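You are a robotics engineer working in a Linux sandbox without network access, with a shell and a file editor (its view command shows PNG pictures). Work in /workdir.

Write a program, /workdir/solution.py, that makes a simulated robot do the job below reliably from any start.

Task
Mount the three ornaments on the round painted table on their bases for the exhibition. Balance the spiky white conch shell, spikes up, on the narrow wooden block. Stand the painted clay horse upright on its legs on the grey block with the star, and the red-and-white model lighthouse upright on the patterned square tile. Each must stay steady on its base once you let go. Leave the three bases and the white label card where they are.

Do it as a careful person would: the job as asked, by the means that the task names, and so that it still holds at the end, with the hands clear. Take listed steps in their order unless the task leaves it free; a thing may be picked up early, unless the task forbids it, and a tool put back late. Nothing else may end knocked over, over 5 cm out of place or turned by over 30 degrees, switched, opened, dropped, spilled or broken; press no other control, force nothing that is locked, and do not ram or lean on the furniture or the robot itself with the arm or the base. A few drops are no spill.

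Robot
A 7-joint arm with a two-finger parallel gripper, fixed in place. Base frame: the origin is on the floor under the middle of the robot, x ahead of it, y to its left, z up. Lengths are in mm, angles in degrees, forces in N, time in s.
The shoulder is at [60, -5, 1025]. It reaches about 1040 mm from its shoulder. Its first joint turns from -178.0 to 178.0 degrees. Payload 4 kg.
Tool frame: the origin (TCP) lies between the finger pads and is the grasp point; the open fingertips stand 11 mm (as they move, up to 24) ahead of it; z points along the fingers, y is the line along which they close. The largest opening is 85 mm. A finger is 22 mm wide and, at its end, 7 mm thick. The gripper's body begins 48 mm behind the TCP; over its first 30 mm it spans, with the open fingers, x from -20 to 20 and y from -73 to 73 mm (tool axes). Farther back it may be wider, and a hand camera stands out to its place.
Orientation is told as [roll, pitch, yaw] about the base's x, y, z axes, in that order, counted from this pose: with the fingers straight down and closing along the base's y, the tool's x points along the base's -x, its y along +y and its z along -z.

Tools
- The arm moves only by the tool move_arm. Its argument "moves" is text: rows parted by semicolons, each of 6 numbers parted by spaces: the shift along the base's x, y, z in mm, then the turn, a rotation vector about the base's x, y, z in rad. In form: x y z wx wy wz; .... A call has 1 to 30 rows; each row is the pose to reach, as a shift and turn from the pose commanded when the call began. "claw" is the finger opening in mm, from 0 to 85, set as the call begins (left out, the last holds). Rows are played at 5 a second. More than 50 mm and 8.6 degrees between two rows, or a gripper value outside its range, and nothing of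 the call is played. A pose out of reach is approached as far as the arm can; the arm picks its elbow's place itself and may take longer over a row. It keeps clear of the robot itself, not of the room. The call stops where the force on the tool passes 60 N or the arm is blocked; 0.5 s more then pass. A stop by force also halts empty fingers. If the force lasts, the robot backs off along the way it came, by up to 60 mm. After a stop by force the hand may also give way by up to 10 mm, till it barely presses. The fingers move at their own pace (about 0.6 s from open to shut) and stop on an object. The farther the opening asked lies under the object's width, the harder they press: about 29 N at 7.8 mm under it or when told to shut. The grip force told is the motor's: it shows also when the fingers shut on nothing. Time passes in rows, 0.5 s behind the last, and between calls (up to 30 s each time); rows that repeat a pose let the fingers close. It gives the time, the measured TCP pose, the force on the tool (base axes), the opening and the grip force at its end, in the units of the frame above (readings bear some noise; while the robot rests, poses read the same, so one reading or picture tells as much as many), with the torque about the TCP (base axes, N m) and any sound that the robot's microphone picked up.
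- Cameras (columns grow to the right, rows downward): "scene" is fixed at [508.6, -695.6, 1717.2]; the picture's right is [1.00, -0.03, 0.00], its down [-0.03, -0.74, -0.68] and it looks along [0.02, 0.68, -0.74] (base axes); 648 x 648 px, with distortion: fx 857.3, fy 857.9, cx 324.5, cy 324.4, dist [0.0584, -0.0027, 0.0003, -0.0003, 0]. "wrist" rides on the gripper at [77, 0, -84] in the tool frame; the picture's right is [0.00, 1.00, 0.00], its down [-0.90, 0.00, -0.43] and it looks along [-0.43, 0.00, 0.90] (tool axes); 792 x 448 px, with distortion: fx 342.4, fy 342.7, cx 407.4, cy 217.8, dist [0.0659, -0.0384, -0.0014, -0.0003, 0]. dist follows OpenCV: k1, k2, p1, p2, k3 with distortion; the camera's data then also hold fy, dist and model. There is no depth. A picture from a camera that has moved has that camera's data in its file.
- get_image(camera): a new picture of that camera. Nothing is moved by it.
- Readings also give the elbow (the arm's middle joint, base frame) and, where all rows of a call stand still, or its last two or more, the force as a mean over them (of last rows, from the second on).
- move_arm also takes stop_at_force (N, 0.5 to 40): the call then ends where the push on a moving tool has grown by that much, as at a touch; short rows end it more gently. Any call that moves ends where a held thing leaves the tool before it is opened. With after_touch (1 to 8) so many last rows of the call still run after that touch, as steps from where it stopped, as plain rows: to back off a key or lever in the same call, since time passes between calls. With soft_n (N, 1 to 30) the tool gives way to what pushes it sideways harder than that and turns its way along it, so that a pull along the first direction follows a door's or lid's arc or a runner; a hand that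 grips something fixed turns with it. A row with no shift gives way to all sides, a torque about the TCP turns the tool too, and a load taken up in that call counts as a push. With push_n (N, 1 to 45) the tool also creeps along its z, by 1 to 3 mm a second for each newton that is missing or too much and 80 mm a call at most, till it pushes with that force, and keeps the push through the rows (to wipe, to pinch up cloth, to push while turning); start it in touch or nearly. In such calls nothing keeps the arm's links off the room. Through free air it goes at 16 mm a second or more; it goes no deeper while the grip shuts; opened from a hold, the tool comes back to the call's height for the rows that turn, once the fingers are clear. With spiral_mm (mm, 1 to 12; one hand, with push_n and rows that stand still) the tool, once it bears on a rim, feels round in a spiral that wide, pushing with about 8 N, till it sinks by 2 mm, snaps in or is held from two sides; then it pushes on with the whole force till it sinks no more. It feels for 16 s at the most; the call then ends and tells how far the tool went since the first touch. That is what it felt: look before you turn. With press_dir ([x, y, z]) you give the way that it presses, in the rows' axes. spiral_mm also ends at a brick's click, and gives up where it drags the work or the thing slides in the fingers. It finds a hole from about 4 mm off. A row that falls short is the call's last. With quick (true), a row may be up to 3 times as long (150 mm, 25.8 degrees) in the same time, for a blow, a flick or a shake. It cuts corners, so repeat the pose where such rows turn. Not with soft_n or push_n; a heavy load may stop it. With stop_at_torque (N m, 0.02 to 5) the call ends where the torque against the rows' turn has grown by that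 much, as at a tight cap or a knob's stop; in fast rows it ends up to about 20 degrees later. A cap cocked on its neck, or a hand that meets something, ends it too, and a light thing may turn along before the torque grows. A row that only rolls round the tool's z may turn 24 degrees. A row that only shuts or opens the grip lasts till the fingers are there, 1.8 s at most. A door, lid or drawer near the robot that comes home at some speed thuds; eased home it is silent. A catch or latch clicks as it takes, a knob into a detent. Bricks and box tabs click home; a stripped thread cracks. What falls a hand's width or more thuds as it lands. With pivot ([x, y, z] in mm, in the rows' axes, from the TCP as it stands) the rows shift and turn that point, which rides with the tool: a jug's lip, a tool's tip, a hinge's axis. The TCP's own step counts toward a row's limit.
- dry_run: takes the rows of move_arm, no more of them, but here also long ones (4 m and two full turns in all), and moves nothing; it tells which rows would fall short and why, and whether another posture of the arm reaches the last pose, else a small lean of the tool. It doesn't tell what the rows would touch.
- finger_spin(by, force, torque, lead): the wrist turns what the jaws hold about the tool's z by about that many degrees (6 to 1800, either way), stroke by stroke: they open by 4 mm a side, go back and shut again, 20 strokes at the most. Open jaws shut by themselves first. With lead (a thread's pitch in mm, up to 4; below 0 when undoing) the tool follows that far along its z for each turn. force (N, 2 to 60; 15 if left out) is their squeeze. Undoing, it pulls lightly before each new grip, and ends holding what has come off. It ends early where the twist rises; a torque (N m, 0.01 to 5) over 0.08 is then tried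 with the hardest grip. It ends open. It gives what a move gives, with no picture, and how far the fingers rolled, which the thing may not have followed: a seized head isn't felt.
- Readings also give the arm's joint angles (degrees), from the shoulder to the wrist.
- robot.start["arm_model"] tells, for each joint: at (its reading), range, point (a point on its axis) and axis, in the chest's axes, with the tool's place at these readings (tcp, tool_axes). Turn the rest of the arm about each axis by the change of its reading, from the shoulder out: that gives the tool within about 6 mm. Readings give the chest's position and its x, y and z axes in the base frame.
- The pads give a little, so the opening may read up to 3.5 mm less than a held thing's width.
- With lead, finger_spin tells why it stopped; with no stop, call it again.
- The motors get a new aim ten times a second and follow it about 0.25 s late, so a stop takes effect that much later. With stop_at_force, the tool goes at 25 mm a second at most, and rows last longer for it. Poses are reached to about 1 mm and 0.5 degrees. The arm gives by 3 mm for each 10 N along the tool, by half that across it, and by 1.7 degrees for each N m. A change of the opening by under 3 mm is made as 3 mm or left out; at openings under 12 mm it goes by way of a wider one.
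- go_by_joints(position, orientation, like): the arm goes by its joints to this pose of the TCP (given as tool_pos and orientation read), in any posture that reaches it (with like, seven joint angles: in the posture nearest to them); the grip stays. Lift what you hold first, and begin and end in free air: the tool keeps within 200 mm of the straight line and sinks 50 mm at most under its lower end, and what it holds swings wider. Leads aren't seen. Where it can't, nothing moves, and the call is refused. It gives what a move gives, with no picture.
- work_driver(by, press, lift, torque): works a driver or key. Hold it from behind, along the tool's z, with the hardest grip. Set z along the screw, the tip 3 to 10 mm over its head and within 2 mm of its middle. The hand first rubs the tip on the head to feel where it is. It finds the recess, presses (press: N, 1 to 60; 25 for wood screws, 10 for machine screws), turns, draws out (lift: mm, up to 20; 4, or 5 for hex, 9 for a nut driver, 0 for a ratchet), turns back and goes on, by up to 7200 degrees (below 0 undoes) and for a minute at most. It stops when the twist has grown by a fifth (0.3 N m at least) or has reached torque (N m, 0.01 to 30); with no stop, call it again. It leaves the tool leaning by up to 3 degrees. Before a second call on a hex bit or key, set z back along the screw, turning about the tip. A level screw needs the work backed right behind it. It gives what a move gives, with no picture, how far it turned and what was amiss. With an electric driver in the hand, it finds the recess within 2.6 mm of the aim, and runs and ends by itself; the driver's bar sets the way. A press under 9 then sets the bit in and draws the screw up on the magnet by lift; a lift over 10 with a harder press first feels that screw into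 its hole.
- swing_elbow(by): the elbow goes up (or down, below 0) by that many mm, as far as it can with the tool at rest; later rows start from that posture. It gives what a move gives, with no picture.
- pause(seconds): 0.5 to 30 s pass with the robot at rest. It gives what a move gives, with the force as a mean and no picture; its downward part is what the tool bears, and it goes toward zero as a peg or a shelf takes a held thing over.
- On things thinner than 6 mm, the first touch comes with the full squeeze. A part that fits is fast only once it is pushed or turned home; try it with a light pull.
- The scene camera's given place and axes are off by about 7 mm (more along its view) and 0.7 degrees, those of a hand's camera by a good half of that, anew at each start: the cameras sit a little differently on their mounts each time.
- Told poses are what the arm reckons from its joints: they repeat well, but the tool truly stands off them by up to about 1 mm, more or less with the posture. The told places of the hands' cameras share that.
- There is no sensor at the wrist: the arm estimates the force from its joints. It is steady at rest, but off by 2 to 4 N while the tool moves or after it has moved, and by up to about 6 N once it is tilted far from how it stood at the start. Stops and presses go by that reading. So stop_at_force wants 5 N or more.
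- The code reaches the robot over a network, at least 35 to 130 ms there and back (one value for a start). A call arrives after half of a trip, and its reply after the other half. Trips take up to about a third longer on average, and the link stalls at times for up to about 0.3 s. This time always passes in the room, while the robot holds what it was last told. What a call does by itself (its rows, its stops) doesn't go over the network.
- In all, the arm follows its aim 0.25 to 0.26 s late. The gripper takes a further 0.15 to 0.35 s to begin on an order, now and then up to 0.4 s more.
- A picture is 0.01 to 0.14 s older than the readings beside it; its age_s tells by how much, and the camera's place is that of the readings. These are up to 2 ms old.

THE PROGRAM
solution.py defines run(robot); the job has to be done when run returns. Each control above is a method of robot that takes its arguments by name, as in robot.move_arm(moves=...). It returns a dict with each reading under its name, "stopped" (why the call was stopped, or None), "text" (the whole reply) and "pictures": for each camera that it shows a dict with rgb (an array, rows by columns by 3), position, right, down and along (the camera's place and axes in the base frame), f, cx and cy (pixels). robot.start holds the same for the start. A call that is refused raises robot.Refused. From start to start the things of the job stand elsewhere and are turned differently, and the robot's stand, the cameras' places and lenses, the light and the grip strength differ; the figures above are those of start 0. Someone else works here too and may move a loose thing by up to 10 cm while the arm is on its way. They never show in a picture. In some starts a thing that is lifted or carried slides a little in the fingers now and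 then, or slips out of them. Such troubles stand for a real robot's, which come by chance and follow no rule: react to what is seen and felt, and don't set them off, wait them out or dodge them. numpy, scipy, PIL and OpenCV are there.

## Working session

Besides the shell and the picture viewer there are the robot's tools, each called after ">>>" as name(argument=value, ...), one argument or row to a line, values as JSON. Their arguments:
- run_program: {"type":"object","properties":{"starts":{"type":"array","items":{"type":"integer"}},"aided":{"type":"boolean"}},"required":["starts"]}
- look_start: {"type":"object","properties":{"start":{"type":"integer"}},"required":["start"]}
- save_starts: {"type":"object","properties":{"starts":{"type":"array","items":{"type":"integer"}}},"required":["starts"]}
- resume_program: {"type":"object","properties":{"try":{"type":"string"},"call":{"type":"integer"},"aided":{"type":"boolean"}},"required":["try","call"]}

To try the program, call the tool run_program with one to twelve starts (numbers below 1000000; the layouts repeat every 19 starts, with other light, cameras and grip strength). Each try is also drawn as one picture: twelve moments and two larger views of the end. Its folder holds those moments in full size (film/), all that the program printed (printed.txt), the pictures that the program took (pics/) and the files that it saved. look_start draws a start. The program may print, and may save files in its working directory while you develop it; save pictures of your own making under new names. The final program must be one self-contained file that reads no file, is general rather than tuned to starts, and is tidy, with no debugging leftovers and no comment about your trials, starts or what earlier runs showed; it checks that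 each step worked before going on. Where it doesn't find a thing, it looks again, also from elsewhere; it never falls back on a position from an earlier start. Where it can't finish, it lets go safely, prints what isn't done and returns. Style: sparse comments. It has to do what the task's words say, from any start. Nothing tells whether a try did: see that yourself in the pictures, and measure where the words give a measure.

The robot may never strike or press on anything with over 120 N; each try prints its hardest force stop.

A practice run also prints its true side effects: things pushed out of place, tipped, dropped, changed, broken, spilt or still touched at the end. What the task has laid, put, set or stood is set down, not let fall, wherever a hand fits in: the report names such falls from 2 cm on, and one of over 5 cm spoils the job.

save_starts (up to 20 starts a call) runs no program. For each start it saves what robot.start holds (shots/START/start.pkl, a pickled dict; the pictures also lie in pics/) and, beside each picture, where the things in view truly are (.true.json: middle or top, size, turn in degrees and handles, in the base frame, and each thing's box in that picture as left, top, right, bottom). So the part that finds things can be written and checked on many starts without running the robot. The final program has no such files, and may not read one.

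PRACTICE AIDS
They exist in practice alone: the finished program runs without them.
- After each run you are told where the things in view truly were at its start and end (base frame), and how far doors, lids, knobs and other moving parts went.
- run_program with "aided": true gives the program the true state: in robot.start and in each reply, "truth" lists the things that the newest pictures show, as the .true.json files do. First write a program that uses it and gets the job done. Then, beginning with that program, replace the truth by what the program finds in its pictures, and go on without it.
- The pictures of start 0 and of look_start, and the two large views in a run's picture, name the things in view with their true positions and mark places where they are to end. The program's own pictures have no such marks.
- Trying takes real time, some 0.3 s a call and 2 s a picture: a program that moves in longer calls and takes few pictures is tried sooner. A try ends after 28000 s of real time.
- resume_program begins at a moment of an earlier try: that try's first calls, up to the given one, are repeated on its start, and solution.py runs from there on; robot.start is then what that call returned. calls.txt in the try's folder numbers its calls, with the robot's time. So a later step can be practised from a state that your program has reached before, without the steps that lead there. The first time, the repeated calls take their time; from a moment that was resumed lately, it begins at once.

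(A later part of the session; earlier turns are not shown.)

```bash
cd /workdir; grep -vE " (C|S) " runs/014_start10/log.txt | cut -c1-170 | head -70
```

```text
137  .1 {} [463.6, 198.7, 979.6] [-0.4, 0.0, -8.1] F [-0.8, -0.1, 1.0] w 85.1 0.0 J [ 29  23   3  91  -1  67 147] 
140  .3 {} [591.7, 259.8, 980.4] [0.1, 0.4, -83.4] F [-0.4, 0.4, -1.8] w 85.1 0.0 J [ 35  42  21  58 -15  82  79] 
143  .5 {} [634.7, 174.3, 979.7] [-0.2, -0.3, -162.5] F [0.0, 0.5, 0.3] w 85.1 0.0 J [ 32  46  37  55 -26  86  15] 
145  .7 {} [586.6, 160.6, 899.7] [0.3, -0.1, 152.2] F [0.8, 2.9, -0.5] w 85.1 0.0 J [ 42  46  47  78 -34  71 -20] 
148  .9 {} [599.7, 60.6, 980.6] [-0.2, 0.0, 86.8] F [1.6, -0.6, -0.6] w 85.1 0.0 J [ 37  45  65  72 -40  86 -71] 
148 mount [ 2.3 -1.7 -6.6] [ 0.3 -0.3  0.1] [584. 160. 705.]
179  .11 {'claw': 85} [462.6, 263.3, 856.2] [0.3, 0.6, -137.6] F [0.9, 0.3, -0.9] w 85.1 0.1 J [ 52  37  30  97 -22  52  29] 
180  .12 {'claw': 85} [462.6, 263.0, 856.3] [0.2, 0.7, -137.7] F [0.4, 0.8, -1.4] w 85.1 0.1 J [ 52  37  30  97 -22  52  29] 
180 T clay horse [464.9 246.6  -1.2 -47.6  90.4] true [460.0, 243.0] 0.0 -48.0 90
182  .14 {'claw': 85} [463.9, 262.8, 805.9] [0.0, 0.1, -137.6] F [-0.6, -0.2, -1.3] w 85.1 0.1 J [ 51  42  28  99 -26  46  32] 
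182 T clay horse [465.4 246.7  -1.2 -47.6  90.4] true [460.0, 243.0] 0.0 -48.0 90
186  .16 {'stop_at_force': 5.5} [463.5, 263.7, 739.7] [0.4, 0.3, -137.6] F [0.5, -0.5, 1.4] w 85.1 0.2 J [ 48  48  23 100 -29  37  34] stopped in row 16: the force on the
188  .17 {'stop_at_force': 5.5} [464.0, 264.7, 738.9] [-0.3, 0.4, -137.5] F [0.7, 1.7, 1.7] w 85.1 0.4 J [ 47  49  22 100 -29  37  35] stopped in row 6: the force on the 
188 short 7.8
190  .18 {} [463.3, 262.3, 855.8] [0.4, 0.6, -137.6] F [-0.3, 1.8, 0.2] w 85.1 0.1 J [ 52  37  30  97 -22  52  29] 
190 TROUBLE the hand met something on its way to the clay horse
191  .19 {} [462.8, 262.1, 894.9] [0.3, 0.6, -137.6] F [-0.3, 0.9, -0.8] w 85.1 0.0 J [ 53  34  31  94 -20  57  27] 
195  .20 {} [477.7, 233.9, 995.2] [0.2, -0.3, -22.5] F [-0.9, -1.2, -1.5] w 85.1 0.1 J [ 32  25   5  84  -2  71 130] 
198  .22 {} [616.9, 254.7, 995.0] [-0.3, 0.2, -101.9] F [-1.2, 1.0, -0.7] w 85.1 0.1 J [ 32  46  22  48 -16  88  62] 
201  .24 {} [634.0, 159.9, 994.8] [0.1, 0.0, 179.0] F [-0.9, 1.1, -0.9] w 85.1 0.2 J [ 32  45  39  54 -27  88  -2] 
203  .26 {} [583.8, 159.9, 915.1] [0.0, 0.0, 135.4] F [0.1, 0.3, -0.4] w 85.1 0.0 J [ 42  45  49  77 -34  73 -37] 
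206  .28 {} [567.7, 61.1, 994.7] [0.4, -0.2, 70.5] F [-0.4, -0.7, -0.9] w 85.1 0.0 J [ 41  42  67  77 -38  85 -86] 
214  .30 {'claw': 85} [467.8, 252.9, 899.5] [-0.3, 0.8, -144.8] F [0.4, 2.0, -2.6] w 85.1 0.1 J [ 50  33  29  94 -19  57  20] 
215  .31 {'claw': 85} [462.9, 262.4, 856.8] [0.1, 0.7, -138.0] F [-0.7, 0.1, -0.8] w 85.1 0.1 J [ 49  36  26  97 -19  51  26] 
215 T clay horse [465.5 246.   -1.  -47.6  90.6] true [460.0, 242.0] 0.0 -48.0 90
218  .33 {'claw': 85} [463.5, 262.2, 806.3] [0.2, 0.7, -137.5] F [-0.9, -0.2, -0.8] w 85.1 0.1 J [ 48  41  24  99 -22  44  29] 
218 T clay horse [465.8 246.3  -1.  -47.6  90.6] true [460.0, 242.0] 0.0 -48.0 90
222  .35 {'stop_at_force': 5.5} [464.2, 263.2, 739.4] [0.1, 0.7, -137.5] F [0.0, -0.6, 0.1] w 85.1 0.0 J [ 45  48  19 101 -25  35  32] stopped in row 17: the force on the
224  .36 {'stop_at_force': 5.5} [464.3, 263.1, 739.2] [-0.2, 0.7, -137.4] F [-0.6, -0.3, 0.4] w 85.1 0.0 J [ 45  48  19 100 -25  35  32] stopped in row 5: the force on th
224 short 7.9
225  .37 {} [462.4, 261.6, 856.9] [0.3, 0.3, -137.9] F [1.5, 0.5, -2.2] w 85.1 0.0 J [ 49  36  24  97 -18  51  25] 
225 TROUBLE the hand met something on its way to the clay horse
226  .38 {} [463.5, 262.3, 894.3] [0.3, 0.3, -137.9] F [0.2, 0.5, -1.4] w 85.1 0.2 J [ 50  33  27  94 -17  57  24] 
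230  .39 {} [502.7, 260.9, 980.3] [0.1, -0.1, -37.9] F [-0.8, -0.4, -0.4] w 85.1 0.1 J [ 32  31   2  78  -1  72 112] 
234  .41 {} [643.8, 241.3, 979.7] [-0.1, -0.1, -121.3] F [0.9, 1.0, -2.3] w 85.1 0.0 J [ 29  50  20  43 -15  89  43] 
237  .43 {} [631.9, 145.8, 979.5] [0.1, 0.1, 160.7] F [-0.2, -0.2, -0.1] w 85.1 0.0 J [ 31  44  38  59 -26  84 -18] 
239  .45 {} [583.4, 159.7, 900.9] [-0.1, 0.2, 118.2] F [0.8, 0.1, 0.6] w 85.1 0.1 J [ 42  45  48  79 -34  70 -54] 
242  .47 {} [539.8, 70.8, 979.8] [-0.1, -0.2, 55.4] F [-0.5, 2.0, -2.6] w 85.1 0.1 J [  46   39   68   86  -36   80 -101] 
249  .49 {'claw': 85} [473.5, 236.9, 905.6] [0.1, 0.2, -159.4] F [-0.9, -0.3, -1.1] w 85.1 0.1 J [ 48  32  28  94 -17  58   6] 
251  .50 {'claw': 85} [463.0, 263.2, 855.6] [-0.2, 0.7, -138.0] F [-0.5, -1.7, -0.7] w 85.1 0.1 J [ 47  36  21  97 -16  50  24] 
251 T clay horse [465.2 246.1  -1.6 -47.6  90.4] true [460.0, 242.0] 0.0 -48.0 90
253  .52 {'claw': 85} [464.4, 261.7, 805.8] [-0.2, 0.4, -137.5] F [-1.0, 1.3, -2.4] w 85.1 0.0 J [ 45  40  19  99 -18  43  26] 
253 T clay horse [465.6 245.8  -1.6 -47.6  90.4] true [460.0, 242.0] 0.0 -48.0 90
258  .54 {'stop_at_force': 5.5} [463.4, 263.2, 739.1] [-0.3, 0.4, -137.5] F [-0.3, -0.8, 0.5] w 85.1 0.2 J [ 43  48  15 100 -21  35  28] stopped in row 18: the force on t
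260  .55 {'stop_at_force': 5.5} [464.6, 262.8, 739.4] [0.0, 0.2, -137.9] F [-1.6, 0.2, 1.0] w 85.1 0.2 J [ 43  48  16 100 -20  35  27] stopped in row 5: the force on the 
260 short 8.7
261  .56 {} [463.4, 261.7, 855.8] [0.1, 0.3, -137.9] F [-0.1, 1.1, -1.0] w 85.1 0.1 J [ 46  36  20  96 -15  50  22] 
261 TROUBLE the hand met something on its way to the clay horse
262  .57 {} [463.1, 262.0, 895.0] [0.1, 0.3, -137.9] F [-1.3, 0.7, -0.7] w 85.1 0.1 J [ 47  32  22  94 -14  56  22] 
267  .58 {} [459.9, 199.4, 995.2] [0.1, 0.2, -7.9] F [-1.1, 0.1, -0.2] w 85.1 0.1 J [ 20  22  -9  89   3  69 143] 
270  .60 {} [589.3, 259.8, 995.5] [0.0, 0.2, -83.2] F [0.5, 1.2, -0.6] w 85.1 0.0 J [30 41  9 56 -6 83 74] 
273  .62 {} [631.9, 174.4, 993.3] [-0.1, -0.2, -162.5] F [1.0, 0.0, -0.7] w 85.1 0.1 J [ 28  44  26  53 -18  86  10] 
275  .64 {} [583.5, 160.8, 915.9] [0.2, -0.1, 152.3] F [0.2, 0.3, -0.5] w 85.1 0.1 J [ 37  42  37  77 -25  70 -26] 
278  .66 {} [596.2, 60.6, 995.1] [-0.1, -0.1, 87.1] F [-0.1, 0.2, -1.0] w 85.1 0.1 J [ 33  40  54  71 -32  84 -76] 
285  .68 {'claw': 85} [464.8, 262.6, 856.1] [0.3, 0.4, -138.0] F [-1.3, -1.1, -1.1] w 85.1 0.0 J [ 44  36  18  96 -13  50  21] 
286  .69 {'claw': 85} [464.0, 261.3, 856.0] [0.2, 0.4, -138.1] F [-1.4, 0.6, -1.5] w 85.1 0.0 J [ 44  35  18  96 -13  50  21] 
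286 T clay horse [466.  245.8  -0.9 -47.7  90.4] true [461.0, 242.0] 0.0 -48.0 90
289  .71 {'claw': 85} [463.7, 262.7, 806.6] [0.0, 0.7, -137.5] F [1.0, 0.4, -0.4] w 85.1 0.0 J [ 44  40  17  99 -17  43  24] 
289 T clay horse [466.6 246.2  -0.9 -47.7  90.4] true [461.0, 242.0] 0.0 -48.0 90
293  .73 {'stop_at_force': 5.5} [465.2, 263.6, 739.4] [0.1, 0.3, -137.5] F [-0.2, 0.3, -0.3] w 85.1 0.0 J [ 42  48  14 100 -18  35  25] stopped in row 18: the force on th
295  .74 {'stop_at_force': 5.5} [465.5, 262.6, 739.6] [0.3, 0.4, -137.9] F [-1.0, 0.2, -0.3] w 85.1 0.2 J [ 42  47  14 100 -18  34  25] stopped in row 5: the force on the
295 short 8.2
296  .75 {} [463.7, 262.3, 856.4] [0.4, 0.5, -137.9] F [-1.1, 1.5, 0.4] w 85.1 0.1 J [ 45  35  18  96 -13  50  20] 
296 TROUBLE the hand met something on its way to the clay horse
298  .76 {} [463.4, 262.6, 894.7] [0.4, 0.5, -137.9] F [0.3, 0.1, -1.3] w 85.1 0.0 J [ 45  32  18  94 -11  56  19] 
302  .77 {} [477.4, 233.7, 980.3] [-0.1, -0.2, -22.0] F [0.2, 0.1, -1.2] w 85.1 0.1 J [ 24  26  -8  85   4  69 125] 
305  .79 {} [617.3, 254.0, 979.6] [0.1, -0.1, -102.3] F [-0.1, 0.3, -1.1] w 85.1 0.1 J [29 45 11 51 -8 85 58] 
308  .81 {} [634.1, 159.8, 980.3] [-0.3, 0.4, 179.1] F [0.4, -0.1, 0.1] w 85.1 0.1 J [ 28  44  28  57 -20  83  -5] 
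310  .83 {} [584.0, 160.5, 899.9] [0.0, -0.1, 135.5] F [0.2, 0.2, 0.6] w 85.1 0.0 J [ 37  43  37  78 -26  68 -42] 
313  .85 {} [567.1, 61.5, 980.0] [0.4, -0.3, 70.4] F [0.4, -0.2, -0.5] w 85.1 0.1 J [ 37  38  56  79 -32  80 -91] 
```

```bash
cd /workdir; awk '/T lighthouse/{f=1} f' runs/014_start10/log.txt | grep -vE " S (c|g|w|t|la)" | cut -c1-150 | head -52
```

```text
604 T lighthouse [489.2  96.5  -4.1  40.1  96.3] true [481.0, 86.0] -26.0 -39.0 96
606  .240 {'claw': 56} [500.6, 102.7, 808.9] [-0.1, -8.5, -139.9] F [-0.2, 0.7, 0.5] w 56.3 0.1 J [  8  42 -12  95  14  53  13] 
606 C light 1.00 0.68 0.2 | clay  0.66 0.65 2.8 | woode 0.36 0.86 1.9
606 T lighthouse [489.2  96.7  -4.1  40.   96.3] true [481.0, 86.0] -26.0 -39.0 96
611  .242 {'stop_at_force': 5.5} [492.0, 95.7, 735.3] [-0.1, -8.5, -139.9] F [-0.6, 1.0, -1.2] w 56.3 0.1 J [  8  49 -10  99  16  42  12] 
611 short 0.1
613  .243 {'claw': 0} [491.8, 96.0, 735.6] [0.1, -8.8, -139.9] F [0.9, 0.3, 1.0] w 48.1 32.6 J [  9  49 -10  98  16  42  11] 
614  .244 {} [491.7, 96.1, 752.2] [0.1, -8.8, -140.0] F [-0.2, 1.0, -1.3] w 48.1 31.9 J [  9  47 -10  98  16  44  12] 
614 H lighthouse d [ 0.6 -0.1 -0.5] [ 0.4 -0.  -0.1] [0.97, 0.76] [489.6  97.3  13.3  43.4  96.2] true [480.0, 86.0] -9.0 -39.0 96
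614 C clay  0.31 0.52 3.9 | woode 0.24 0.64 1.7
619  .246 {} [496.3, 50.2, 756.5] [-0.2, -8.9, 140.6] F [-0.6, 0.4, -0.1] w 46.1 26.2 J [  4  45   3 101 -12  41 -31] 
619 H lighthouse d [ 6.3 -0.3  1. ] [ 0.3  1.4 -0.3] [0.99, 0.77] [498.5  45.7  14.1 -35.4  97.5] true [490.0, 55.0] -9.0 -120.0 98
619 C grey  0.13 0.62 0.7 | woode 0.33 0.75 1.3
622  .248 {'stop_at_force': 5.5} [491.4, 54.1, 737.3] [0.3, -10.6, 140.1] F [-0.9, -0.2, 0.1] w 46.1 26.0 J [  4  48   2 101 -13  41 -31] stopped in r
622 short -3.9
624  .249 {'claw': 56} [491.4, 54.1, 737.3] [0.3, -10.6, 140.1] F [-1.0, -0.3, 0.0] w 56.9 0.0 J [  4  48   2 101 -13  41 -31] 
626  .250 {} [495.6, 50.5, 767.1] [0.3, -10.6, 140.1] F [-0.2, 0.6, -0.1] w 56.9 0.1 J [  4  44   3  99 -12  45 -32] 
627  .251 {} [509.0, 39.3, 860.4] [0.3, -10.6, 140.1] F [0.5, 0.1, 0.5] w 56.9 0.0 J [  3  36   5  93 -11  60 -33] 
629  .252 {'claw': 85} [509.0, 39.4, 860.4] [0.3, -10.6, 139.6] F [-0.9, -0.6, 1.3] w 85.1 0.1 J [  3  36   5  93 -11  60 -34] 
629 C light 1.00 0.63 13.0 | clay  0.28 0.62 2.4 | conch 0.63 0.61 1.9 | grey  0.14 0.70 0.4 | woode 0.47 0.93 2.0 | tile 0.69 0.82 1.2
629 TROUBLE the lighthouse is not where it was
631  .254 {} [509.5, 39.2, 894.9] [0.3, -10.5, 139.6] F [-0.1, -1.5, -0.4] w 85.1 0.1 J [  4  34   5  91 -10  65 -34] 
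634  .255 {} [538.4, 38.5, 995.7] [0.2, 0.0, 57.2] F [-0.9, 1.4, 0.3] w 85.1 0.2 J [  23   27   28   84  -13   73 -116] 
637  .257 {} [664.9, 101.8, 993.9] [0.1, -0.2, 137.1] F [-1.6, 0.6, 0.6] w 85.1 0.0 J [ 13  45   9  48  -7  87 -49] 
640  .259 {} [625.4, 188.6, 995.5] [-0.2, 0.3, -143.9] F [-2.7, 0.2, 0.9] w 85.1 0.0 J [15 42 -8 54  5 84 15] 
642  .261 {} [584.2, 160.2, 914.7] [0.1, 0.0, -100.6] F [-0.6, 0.5, 0.0] w 85.1 0.0 J [  7  40 -18  76  12  66  53] 
645  .263 {} [513.5, 231.3, 995.4] [-0.3, -0.2, -35.5] F [-2.0, 0.8, 1.4] w 85.1 0.1 J [  7  34 -36  75  20  77 102] 
645 S lighthouse [486.4  42.6  -3.9 -42.3  96.4] [4.95, 0.64] true [478.0, 51.0] -21.0 -106.0 96
650  .265 {'claw': 85} [421.3, 102.2, 826.7] [0.0, -41.2, -42.3] F [-0.9, -0.4, 1.9] w 85.1 0.1 J [ 51  36   3 131  74  41  21] 
650 C light 1.00 0.73 1.2 | clay  0.09 0.57 0.7 | conch 1.00 0.52 0.8 | grey  0.78 0.67 5.0 | woode 0.91 0.85 2.5 | label 0.64 0.52 4.9
650 T lighthouse [485.7  43.5  -3.9 -42.4  96.4] true [478.0, 51.0] -21.0 -106.0 96
652  .267 {'claw': 56} [446.4, 81.8, 790.2] [0.0, -41.2, -42.3] F [0.5, 0.1, 1.4] w 56.3 0.1 J [ 48  42   7 131  86  36  11] 
652 C light 1.00 0.73 0.6 | clay  0.06 0.56 2.0 | conch 0.95 0.43 1.1 | grey  0.40 0.65 7.2 | woode 0.98 0.63 8.9 | label 0.17 0.30 7.2
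652 T lighthouse [485.3  43.9  -3.9 -42.4  96.4] true [478.0, 51.0] -21.0 -106.0 96
657  .269 {'stop_at_force': 5.5} [482.7, 48.1, 733.9] [0.2, -41.6, -42.5] F [1.6, -0.9, 1.1] w 56.3 0.1 J [ 41  53   9 129 106  35  -5] 
657 short -0.2
659  .270 {'claw': 0} [482.6, 48.3, 734.0] [0.2, -41.6, -42.4] F [1.7, -0.7, 1.0] w 47.2 31.3 J [ 41  53   9 129 106  35  -5] 
660  .271 {} [482.3, 48.7, 750.7] [0.2, -41.6, -42.4] F [-0.5, -1.7, 1.1] w 46.1 27.9 J [ 42  50  10 129 103  34  -1] 
660 H lighthouse d [-2.4  0.7  5. ] [ 0.6 -1.1 -0.1] [0.92, 0.77] [489.7  41.2  10.3 -45.1  97.7] true [483.0, 48.0] -8.0 -105.0 98
660 C conch 0.48 0.12 4.0 | woode 0.99 0.93 1.7
666  .273 {} [504.7, 34.8, 776.8] [34.8, -11.6, -155.8] F [-0.8, -0.3, -0.1] w 45.2 31.5 J [ 33  49  10 102  37  49 -28] 
671  .274 {} [529.1, 20.8, 794.0] [29.3, 42.1, 103.8] F [-1.4, 0.3, 1.1] w 44.5 29.1 J [  38   69   35   67    4   84 -102] 
673  .275 {} [539.6, 17.1, 786.4] [0.5, 56.0, 57.3] F [1.1, -1.9, 1.1] w 44.5 28.8 J [  36   79   43   52   -3   98 -129] 
673 H lighthouse d [-5.9 -0.3  3.3] [ 0.3 -0.4 -0.3] [0.93, 0.82] [ 534.8   10.5   10.1 -122.2    0.5] true [534.0, 9.0] 6.0 -108.0 1
673 C 
675  .277 {'stop_at_force': 5.5} [539.7, 17.1, 779.6] [0.2, 56.6, 57.1] F [-1.0, -2.0, 3.7] w 44.5 29.2 J [  36   80   43   51   -3   99 -130] stopped
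677  .278 {'stop_at_force': 5.5} [538.7, 17.6, 779.9] [0.2, 56.6, 57.1] F [-0.5, -1.3, 3.9] w 44.5 28.5 J [  36   80   43   52   -3   98 -130] stopped
677 short 3.9
679  .279 {'claw': 56} [538.8, 17.6, 779.9] [0.2, 56.6, 57.1] F [-0.7, -1.0, 3.6] w 56.0 0.1 J [  36   80   43   52   -3   98 -130] 
680  .280 {} [551.6, 38.0, 796.2] [0.1, 56.5, 56.6] F [-1.6, -0.9, 2.1] w 56.0 0.0 J [  35   80   43   44   -4  105 -130] 
682  .281 {} [595.5, 104.2, 848.5] [-13.4, 46.6, 46.1] F [-1.6, -0.5, 1.2] w 56.0 0.2 J [  36   77   45   32   -6  110 -138] 
684  .282 {'claw': 85} [595.6, 104.3, 848.7] [-13.2, 46.3, 46.3] F [0.3, -0.4, 2.3] w 84.8 0.1 J [  36   77   44   33   -6  110 -138] 
```

```bash
cd /workdir && wc -l src/*.py && cat src/d_job.py
```

```text
  216 src/a_models.py
  127 src/b0_view.py
  167 src/b1_fit.py
  133 src/c_arm.py
  187 src/c_scene.py
  376 src/d_job.py
 1206 total


# ---------------------------------------------------------------- planning

HOVER = 125
NEAR = 75
GAP = 17
PATIENCE = 12


class Relief:
    """The heights of the table and of some things on it, widened by safety margins."""
    CELL, HALF, MARGINS = 2, 400, (13, 8, 4)

    def __init__(self, scene, without):
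        self.table = scene.table
        heights = np.full((2 * self.HALF // self.CELL,) * 2, TABLE_Z, np.float32)
        for model, pose in scene.poses.items():
            if model not in without:
                points = carry(pose, np.vstack([model.skin, model.corners]))
                np.maximum.at(heights, self.cells(points), points[:, 2])
        discs = [cv2.getStructuringElement(cv2.MORPH_ELLIPSE, (2 * round(m / self.CELL) + 1,) * 2) for m in self.MARGINS]
        self.heights = [cv2.dilate(heights, disc) for disc in discs]

    def cells(self, points):
        cells = np.clip(np.rint(points[..., :2] - self.table[:2] + self.HALF), 0, 2 * self.HALF - 1).astype(int) // self.CELL
        return cells[..., 0], cells[..., 1]

    def overlap(self, points, grade=0):
        return (self.heights[grade][self.cells(points)] - points[..., 2]).max(axis=-1)

    def tightness(self, points):
        """0 if the points are well clear of everything, more if they come close, and inf if they touch."""
        for grade, cost in enumerate((0, 1.5, 5)):
            if self.overlap(points, grade) < -1:
                return cost
        return np.inf


@functools.cache
def hand_points(opening):
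    parts = hand_parts(opening)
    return np.vstack(parts + [surface_points(part, 6.0 if part[:, 2].min() > -200 else 11.0)[0] for part in parts])


def has_room(pose, table):
    """Whether the arm reaches the pose with its wrist clear of the furniture round the table."""
    x, y, _ = carry(pose, -HAND_LENGTH * UP) - table
    return x < 215 and abs(y) < 250 and reachable(pose)


class Grasp:
    """A tool pose in the thing's frame, with the thing's width there and the opening to come with."""

    def __init__(self, pose, width, opening, cost):
        self.pose, self.width, self.opening, self.cost = pose, width, opening, cost

    def swept(self):
        fingers = hand_points(self.width)
        open_hand = hand_points(self.opening)
        return np.vstack([fingers[fingers[:, 2] > -45]] + [open_hand - back * UP for back in (0, 25, 55, 90, HOVER)])


def top_grasps(model):
    if model is CONCH:
        return [Grasp(shift(x, 0, 42) @ turn("y", lean) @ shift(0, 0, 15) @ turn("z", yaw) @ DOWNWARD, 76, 85,
                      abs(x) / 4 + abs(lean) * 2)
                for x in (0, -7, 7) for lean in (0, -8, 8, -16, 16, -24, 24) for yaw in (0, 180)]
    if model is HORSE:
        return [Grasp(shift(-7, 0, 55) @ turn("xy", (roll, lean)) @ shift(0, 0, 7) @ turn("z", yaw) @ DOWNWARD, 35, 64,
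                      abs(lean) / 10 + abs(roll) / 4 + yaw / 360)
                for roll in (0, -8, 8, -15, 15, -22, 22) for lean in (0, -12, -24) for yaw in (0, 180)]
    return [Grasp(shift(0, 0, 104) @ turn("z", yaw) @ turn("y", lean) @ shift(0, 0, -6) @ DOWNWARD, 42, 66, abs(lean) / 10)
            for lean in (0, -10, 10, -20, 20, -30, 30) for yaw in range(0, 360, 15)]


def side_grasps(model, pose, slants=(45, 55, 65, 75, 90, 105)):
    """Grasps of a thing that lies on its side, slanted from its own upright so that it can be stood up."""
    ways = list(itertools.product(slants, (0, 180), (0, 7)))
    if model is HORSE:
        upper = np.sign(pose[2, 1])
        return [Grasp(shift(-1, (7 + 1.5 * shallow) * upper, 38) @ turn("x", -upper * slant)
                      @ turn("z", yaw + 90) @ DOWNWARD, 72, 85, slant / 20 + shallow / 2) for slant, yaw, shallow in ways]
    return [Grasp(shift(0, 0, z) @ turn("y", -slant) @ turn("z", yaw) @ shift(0, 0, 8 + shallow) @ DOWNWARD, 38, 56,
                  slant / 20 + shallow / 2 + abs(z - 55) / 5) for slant, yaw, shallow in ways for z in (55, 75)]


def has_fallen(model, pose):
    return model is not CONCH and tilt_of(pose) > 35


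def stands_on(scene, model):
    """Poses of the thing on its base, each with a cost."""
    base = scene.poses[BASE_OF[model]]
    top = TABLE_Z + BASE_OF[model].height
    inward = heading(bearing(SHOULDER - base[:3, 3]))
    yaws = {CONCH: (0, -10, 10, -20, 20, -30, 30), HORSE: (0, -10, 10, -20, 20), LIGHTHOUSE: range(0, 180, 15)}[model]
    # The conch rolls upright by itself, so it may be let go leaning where the block is far away.
    leans = (0, -8, 8, -15, 15, -22, 22) if model is CONCH else (0,)
    offsets = (0,) if model is LIGHTHOUSE else (0, 6, 11)
    return [(abs(lean) / 6 + offset / 3 + (abs(yaw) / 8 if model.period else 0),
             model.resting(shift(offset * inward) @ base @ turn("z", yaw + flip) @ turn("y", lean), top))
            for yaw, flip, lean, offset in itertools.product(yaws, (0, 180), leans, offsets)]


def table_spots(table, radius, spacing):
    steps = np.arange(-(radius // spacing), radius // spacing + 1) * spacing
    return [table + (x, y, 0) for x in steps for y in steps if np.hypot(x, y) <= radius]


def stands_aside(scene, model, avoid=(), stance=np.eye(4)):
    """Poses of the thing in this stance on bare table, away from the things to avoid."""
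    here = scene.poses[model]
    others = {m: carry(pose, m.skin[::4])[:, :2] for m, pose in scene.poses.items() if m is not model}
    radius = np.hypot(*carry(stance, model.corners).T[:2]).max()
    spots = []
    for spot in table_spots(scene.table, 190, 25):
        gaps = {m: np.linalg.norm(points - spot[:2], axis=1).min() - radius for m, points in others.items()}
        cramped = sum(max(0, (100 if m in avoid else 50 if m in BASE_OF else 20) - gap) for m, gap in gaps.items())
        if min(gaps.values(), default=np.inf) > -10 and reachable(pose_of(np.r_[spot + 150 * UP, 0, 0, 180])):
            spots.append((cramped / 10 + np.linalg.norm(spot - here[:3, 3]) / 60, spot))
    stands = [(cost, shift(spot) @ turn("z", bearing(here[:3, 0]) + yaw) @ stance)
              for cost, spot in sorted(spots, key=lambda item: item[0])[:40] for yaw in range(0, 360, 20)]
    return [(cost + angle_between(pose, here) / 90, pose) for cost, pose in stands]


def handy_rests(scene, model):
    """Poses of a fallen thing on bare table, on the same side, from which it is easy to stand up."""
    stance = model.falls[int(scene.poses[model][2, 1] < -0.5)]
    relief = Relief(scene, (model,))
    grasps = [(g.pose, g.swept()) for g in side_grasps(model, stance, (55,)) if g.cost < 3]
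    return [(cost, rest) for cost, rest in stands_aside(scene, model, (), stance)
            if any(has_room(rest @ pose, scene.table) and relief.tightness(carry(rest @ pose, swept)) < 2
                   for pose, swept in grasps)]


def best_stand(relief, model, grasp, stands, tool):
    """The cheapest stand at which the hand, now at the tool pose, can set the thing down in this grasp."""
    best, swept, roll = (np.inf, None), grasp.swept(), posture(tool)[2]
    for cost, stand in sorted(stands, key=lambda item: item[0]):
        if cost >= best[0]:
            break
        goal = stand @ grasp.pose
        if has_room(goal, relief.table):
            reach, _, goal_roll = posture(goal)
            cost += abs(goal_roll - roll) / 100 + max(0, reach - 700) / 12
            if cost < best[0]:
                cost += relief.tightness(carry(stand, model.skin) + 4 * UP)
            if cost < best[0]:
                best = min(best, (cost + relief.tightness(carry(goal, swept)), stand), key=lambda item: item[0])
    return best


def plan_move(scene, model, stands, ignoring=()):
    """The cheapest grasp from which the thing can be brought to one of the stands, or None."""
    relief, pose = Relief(scene, (model, *ignoring)), scene.poses[model]
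    options = []
    for grasp in side_grasps(model, pose) if has_fallen(model, pose) else top_grasps(model):
        tool = pose @ grasp.pose
        if has_room(tool, scene.table):
            cost = grasp.cost + abs(posture(tool)[2]) / 200 + relief.tightness(carry(tool, grasp.swept()))
            options.append((cost, grasp, tool))
    best = np.inf, None
    for cost, grasp, tool in sorted(options, key=lambda option: option[0]):
        if cost < best[0]:
            cost += best_stand(relief, model, grasp, stands, tool)[0]
            best = min(best, (cost, grasp), key=lambda item: item[0])
    return best[1]


def destinations(scene, model, avoid):
    """Sets of stands for the thing, the best set first, each with the base that it is on."""
    if has_fallen(model, scene.poses[model]):
        yield stands_aside(scene, model, avoid), None
        yield handy_rests(scene, model), None
    elif avoid:
        yield stands_aside(scene, model, avoid), None
    else:
        yield stands_on(scene, model), BASE_OF[model]


def next_move(scene, model, avoid=()):
    """A move that mounts the thing, stands it up or clears its way: thing, grasp, stands and base. Or None."""
    tried = []
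    for stands, base in destinations(scene, model, avoid):
        grasp = plan_move(scene, model, stands)
        if grasp:
            return model, grasp, stands, base
        tried.append(stands)
    others = sorted((m for m in BASE_OF if m is not model and m in scene.poses and not avoid), key=scene.mounted)
    for blockers in [[m] for m in others] + [others] * (len(others) > 1):
        if any(plan_move(scene, model, stands, blockers) for stands in tried):
            moves = [next_move(scene, blocker, (model, BASE_OF[model])) for blocker in blockers]
            if all(moves):
                return moves[0]
    return None


def carry_path(scene, model, grip, goal):
    """States that take the held thing low over the table and round what stands on it, to over the goal."""
    arm, relief = scene.arm, Relief(scene, (model,))
    body = np.vstack([carry(grip, np.vstack([model.corners, model.skin[::4]])), hand_points(round(arm.width))[::3]])
    flanks = carry(grip, box((-25, 0, 25), (-20, 20), (0,)))
    first = state_of(arm.pose)
    last = unwound(first, arm.joints[6], goal)
    vias = [(first + last) / 2] + [last + np.r_[back * (goal @ grip)[:2, 0], 0, 0, 0, 0] for back in (-130, -95, 95, 130)]
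    vias += [np.r_[spot[:2], (first + share * (last - first))[2:]]
             for spot in table_spots(scene.table, 195, 48) for share in (0, 0.5, 1)]
    best = np.inf, None
    for via in vias:
        states = np.array([first] + between(first, via, 14, 6) + between(via, last, 14, 6))
        poses = np.array([pose_of(state) for state in states])
        points = np.array([carry(pose, body) for pose in poses])
        heights = ndimage.maximum_filter1d(states[:, 2] + relief.overlap(points) + GAP, 3)
        drops = points[..., 2].min(axis=1) + heights - states[:, 2] - TABLE_Z
        # Ground that is higher under one flank than under the other would roll the thing over if it fell.
        ground = relief.heights[-1][relief.cells(np.array([carry(pose, flanks) for pose in poses]))]
        steps = np.abs(ground[:, ::2] - ground[:, 1::2]).mean(axis=1)
        outside = np.linalg.norm((states[:, :3] - scene.table)[:, :2], axis=1) > TABLE_RADIUS - 55
        cost = (1 + (drops / 30) ** 2 + steps / 4 + 3 * outside).sum()
        states[:, 2] = heights
        if cost < best[0]:
            cost += 30 * sum(not has_room(pose_of(state), scene.table) for state in states[2:-2])
            best = min(best, (cost, states), key=lambda item: item[0])
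    return best[1]


# ---------------------------------------------------------------- the job

class Job:
    def __init__(self, robot):
        self.arm = Arm(robot)
        self.scene = Scene(self.arm)
        self.held = self.grasp = self.source = None
        self.effort = dict.fromkeys(BASE_OF, 0)

    def pick(self, model, grasp):
        arm, scene = self.arm, self.scene
        arm.rise(CLEAR_Z)
        hover = eased(scene.poses[model] @ grasp.pose @ shift(0, 0, -HOVER))
        arm.move(eased(shift(0, 0, max(0, CLEAR_Z - hover[2, 3])) @ hover), hover, claw=85)
        scene.confirm(scene.shoot(), model)
        arm.move(eased(scene.poses[model] @ grasp.pose @ shift(0, 0, -NEAR)), step=10, claw=grasp.opening)
        scene.confirm(scene.shoot(), model)
        goal = scene.poses[model] @ grasp.pose
        # The conch only stays in the fingers when they reach as deep as its spikes allow.
        short = arm.feel_to(goal, 3 if model is CONCH else 0)
        if short > 4:
            arm.move(hover)
            raise Trouble(f"the hand met something on its way to the {model.name}")
        arm.set_claw(0)
        if not (-1.5 if model is CONCH else -8) < arm.width - grasp.width < 12:
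            arm.set_claw(grasp.opening)
            arm.move(hover)
            raise Trouble(f"the fingers did not close on the {model.name} as they should")
        self.held, self.source = model, scene.poses[model]
        self.grasp = Grasp(grasp.pose @ shift(0, 0, -short), round(arm.width), grasp.opening, 0)

    def check_hold(self):
        if self.arm.slipped or self.arm.width < self.grasp.width - 18:
            model, self.held = self.held, None
            self.arm.set_claw(self.grasp.opening)
            raise Trouble(f"the {model.name} slipped out of the fingers")

    def look_in_hand(self, base=None):
        """Checks the hold, and that the things in view are still where they were."""
        self.check_hold()
        shot, grip = self.scene.follow_held(self.held, np.linalg.inv(self.grasp.pose))
        if apart(self.held, grip, np.linalg.inv(self.grasp.pose)) > 3:
            self.grasp.pose = np.linalg.inv(grip)
        self.scene.confirm(shot, base, self.held)

    def lift(self):
        self.arm.move(shift(0, 0, GAP) @ self.arm.pose, step=8)

    def choose_stand(self, stands):
        _, stand = best_stand(Relief(self.scene, (self.held,)), self.held, self.grasp, stands, self.arm.pose)
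        if stand is None:
            raise Trouble(f"there is no room to set the {self.held.name} down")
        return stand

    def bring(self, stand):
        self.arm.follow(carry_path(self.scene, self.held, np.linalg.inv(self.grasp.pose), stand @ self.grasp.pose))

    def touch_down(self, stand, beyond):
        """Lowers the held thing till it bears, and returns how high over the stand that is."""
        short = self.arm.feel_to(stand @ self.grasp.pose, beyond, -UP)
        self.check_hold()
        return short

    def let_go(self):
        arm, model = self.arm, self.held
        self.held, self.scene.poses[model] = None, arm.pose @ np.linalg.inv(self.grasp.pose)
        arm.set_claw(self.grasp.opening)
        arm.move(arm.pose @ shift(0, 0, -30), step=10)
        arm.move(eased(arm.pose @ shift(0, 0, 30 - HOVER)), step=25)

    def move_thing(self, model, grasp, stands, base=None):
        self.pick(model, grasp)
        self.lift()
        self.look_in_hand()
        stand = self.choose_stand(stands)
        for _ in range(3):
            self.bring(stand)
            self.look_in_hand(base)
            stands = stands_on(self.scene, model) if base else stands
            stand = self.choose_stand([(cost + apart(model, pose, stand) / 5, pose) for cost, pose in stands])
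            if np.linalg.norm((stand @ self.grasp.pose - self.arm.pose)[:2, 3]) > 20:
                continue
            if abs(self.touch_down(stand, 12)) < 9:
                break
            self.lift()
        else:
            raise Trouble(f"the {model.name} did not touch down where it should")
        self.let_go()
        self.scene.poses[model] = stand if has_fallen(model, stand) else upright(stand, self.scene.level(stand[:3, 3]))
        self.arm.set_claw(85)
        self.scene.confirm(self.scene.shoot(), model)

    def put_back(self):
        stand = self.choose_stand([(0, self.source)] + stands_aside(self.scene, self.held))
        self.bring(stand)
        self.touch_down(stand, 20)
        self.let_go()

    def put_down_here(self):
        self.touch_down(self.held.resting(self.arm.pose @ np.linalg.inv(self.grasp.pose), TABLE_Z), 20)
        self.let_go()

    def free_hand(self):
        """Ends a broken-off move with empty fingers."""
        for way in (self.put_back, self.put_down_here, self.let_go):
            with contextlib.suppress(Trouble):
                if self.held:
                    self.check_hold()
                    way()

    def advance(self, model):
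        """Works on the thing till it has been set on its base or stood up."""
        scene = self.scene
        while self.effort[model] < PATIENCE:
            unseen = [thing.name for thing in (model, BASE_OF[model]) if thing not in scene.poses]
            move = None if unseen else next_move(scene, model)
            self.effort[model] += 1 if move else 3
            if move is None:
                raise Trouble(f"the {unseen[0]} was not seen" if unseen else f"the {model.name} is out of the hand's reach")
            self.move_thing(*move)
            if move[0] is model and not has_fallen(model, scene.poses[model]):
                return

    def work(self):
        """Goes on till a fresh look shows everything mounted, or what is left has failed too often."""
        stale = True
        for _ in range(4 * PATIENCE):
            try:
                if stale:
                    self.scene.survey()
                left = [m for m in BASE_OF if not self.scene.mounted(m) and self.effort[m] < PATIENCE]
                if stale and not left:
                    return
                stale = not left
                if left:
                    self.advance(left[0])
            except Trouble as trouble:
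                print(f"Looking again: {trouble}.")
                stale = True
                self.free_hand()


def run(robot):
    job = Job(robot)
    job.work()
    with contextlib.suppress(Trouble):
        job.arm.rise(CLEAR_Z)
    missing = [model.name for model in BASE_OF if not job.scene.mounted(model)]
    print("Not mounted: " + ", ".join(missing) + "." if missing else "All three ornaments stand on their bases.")
```

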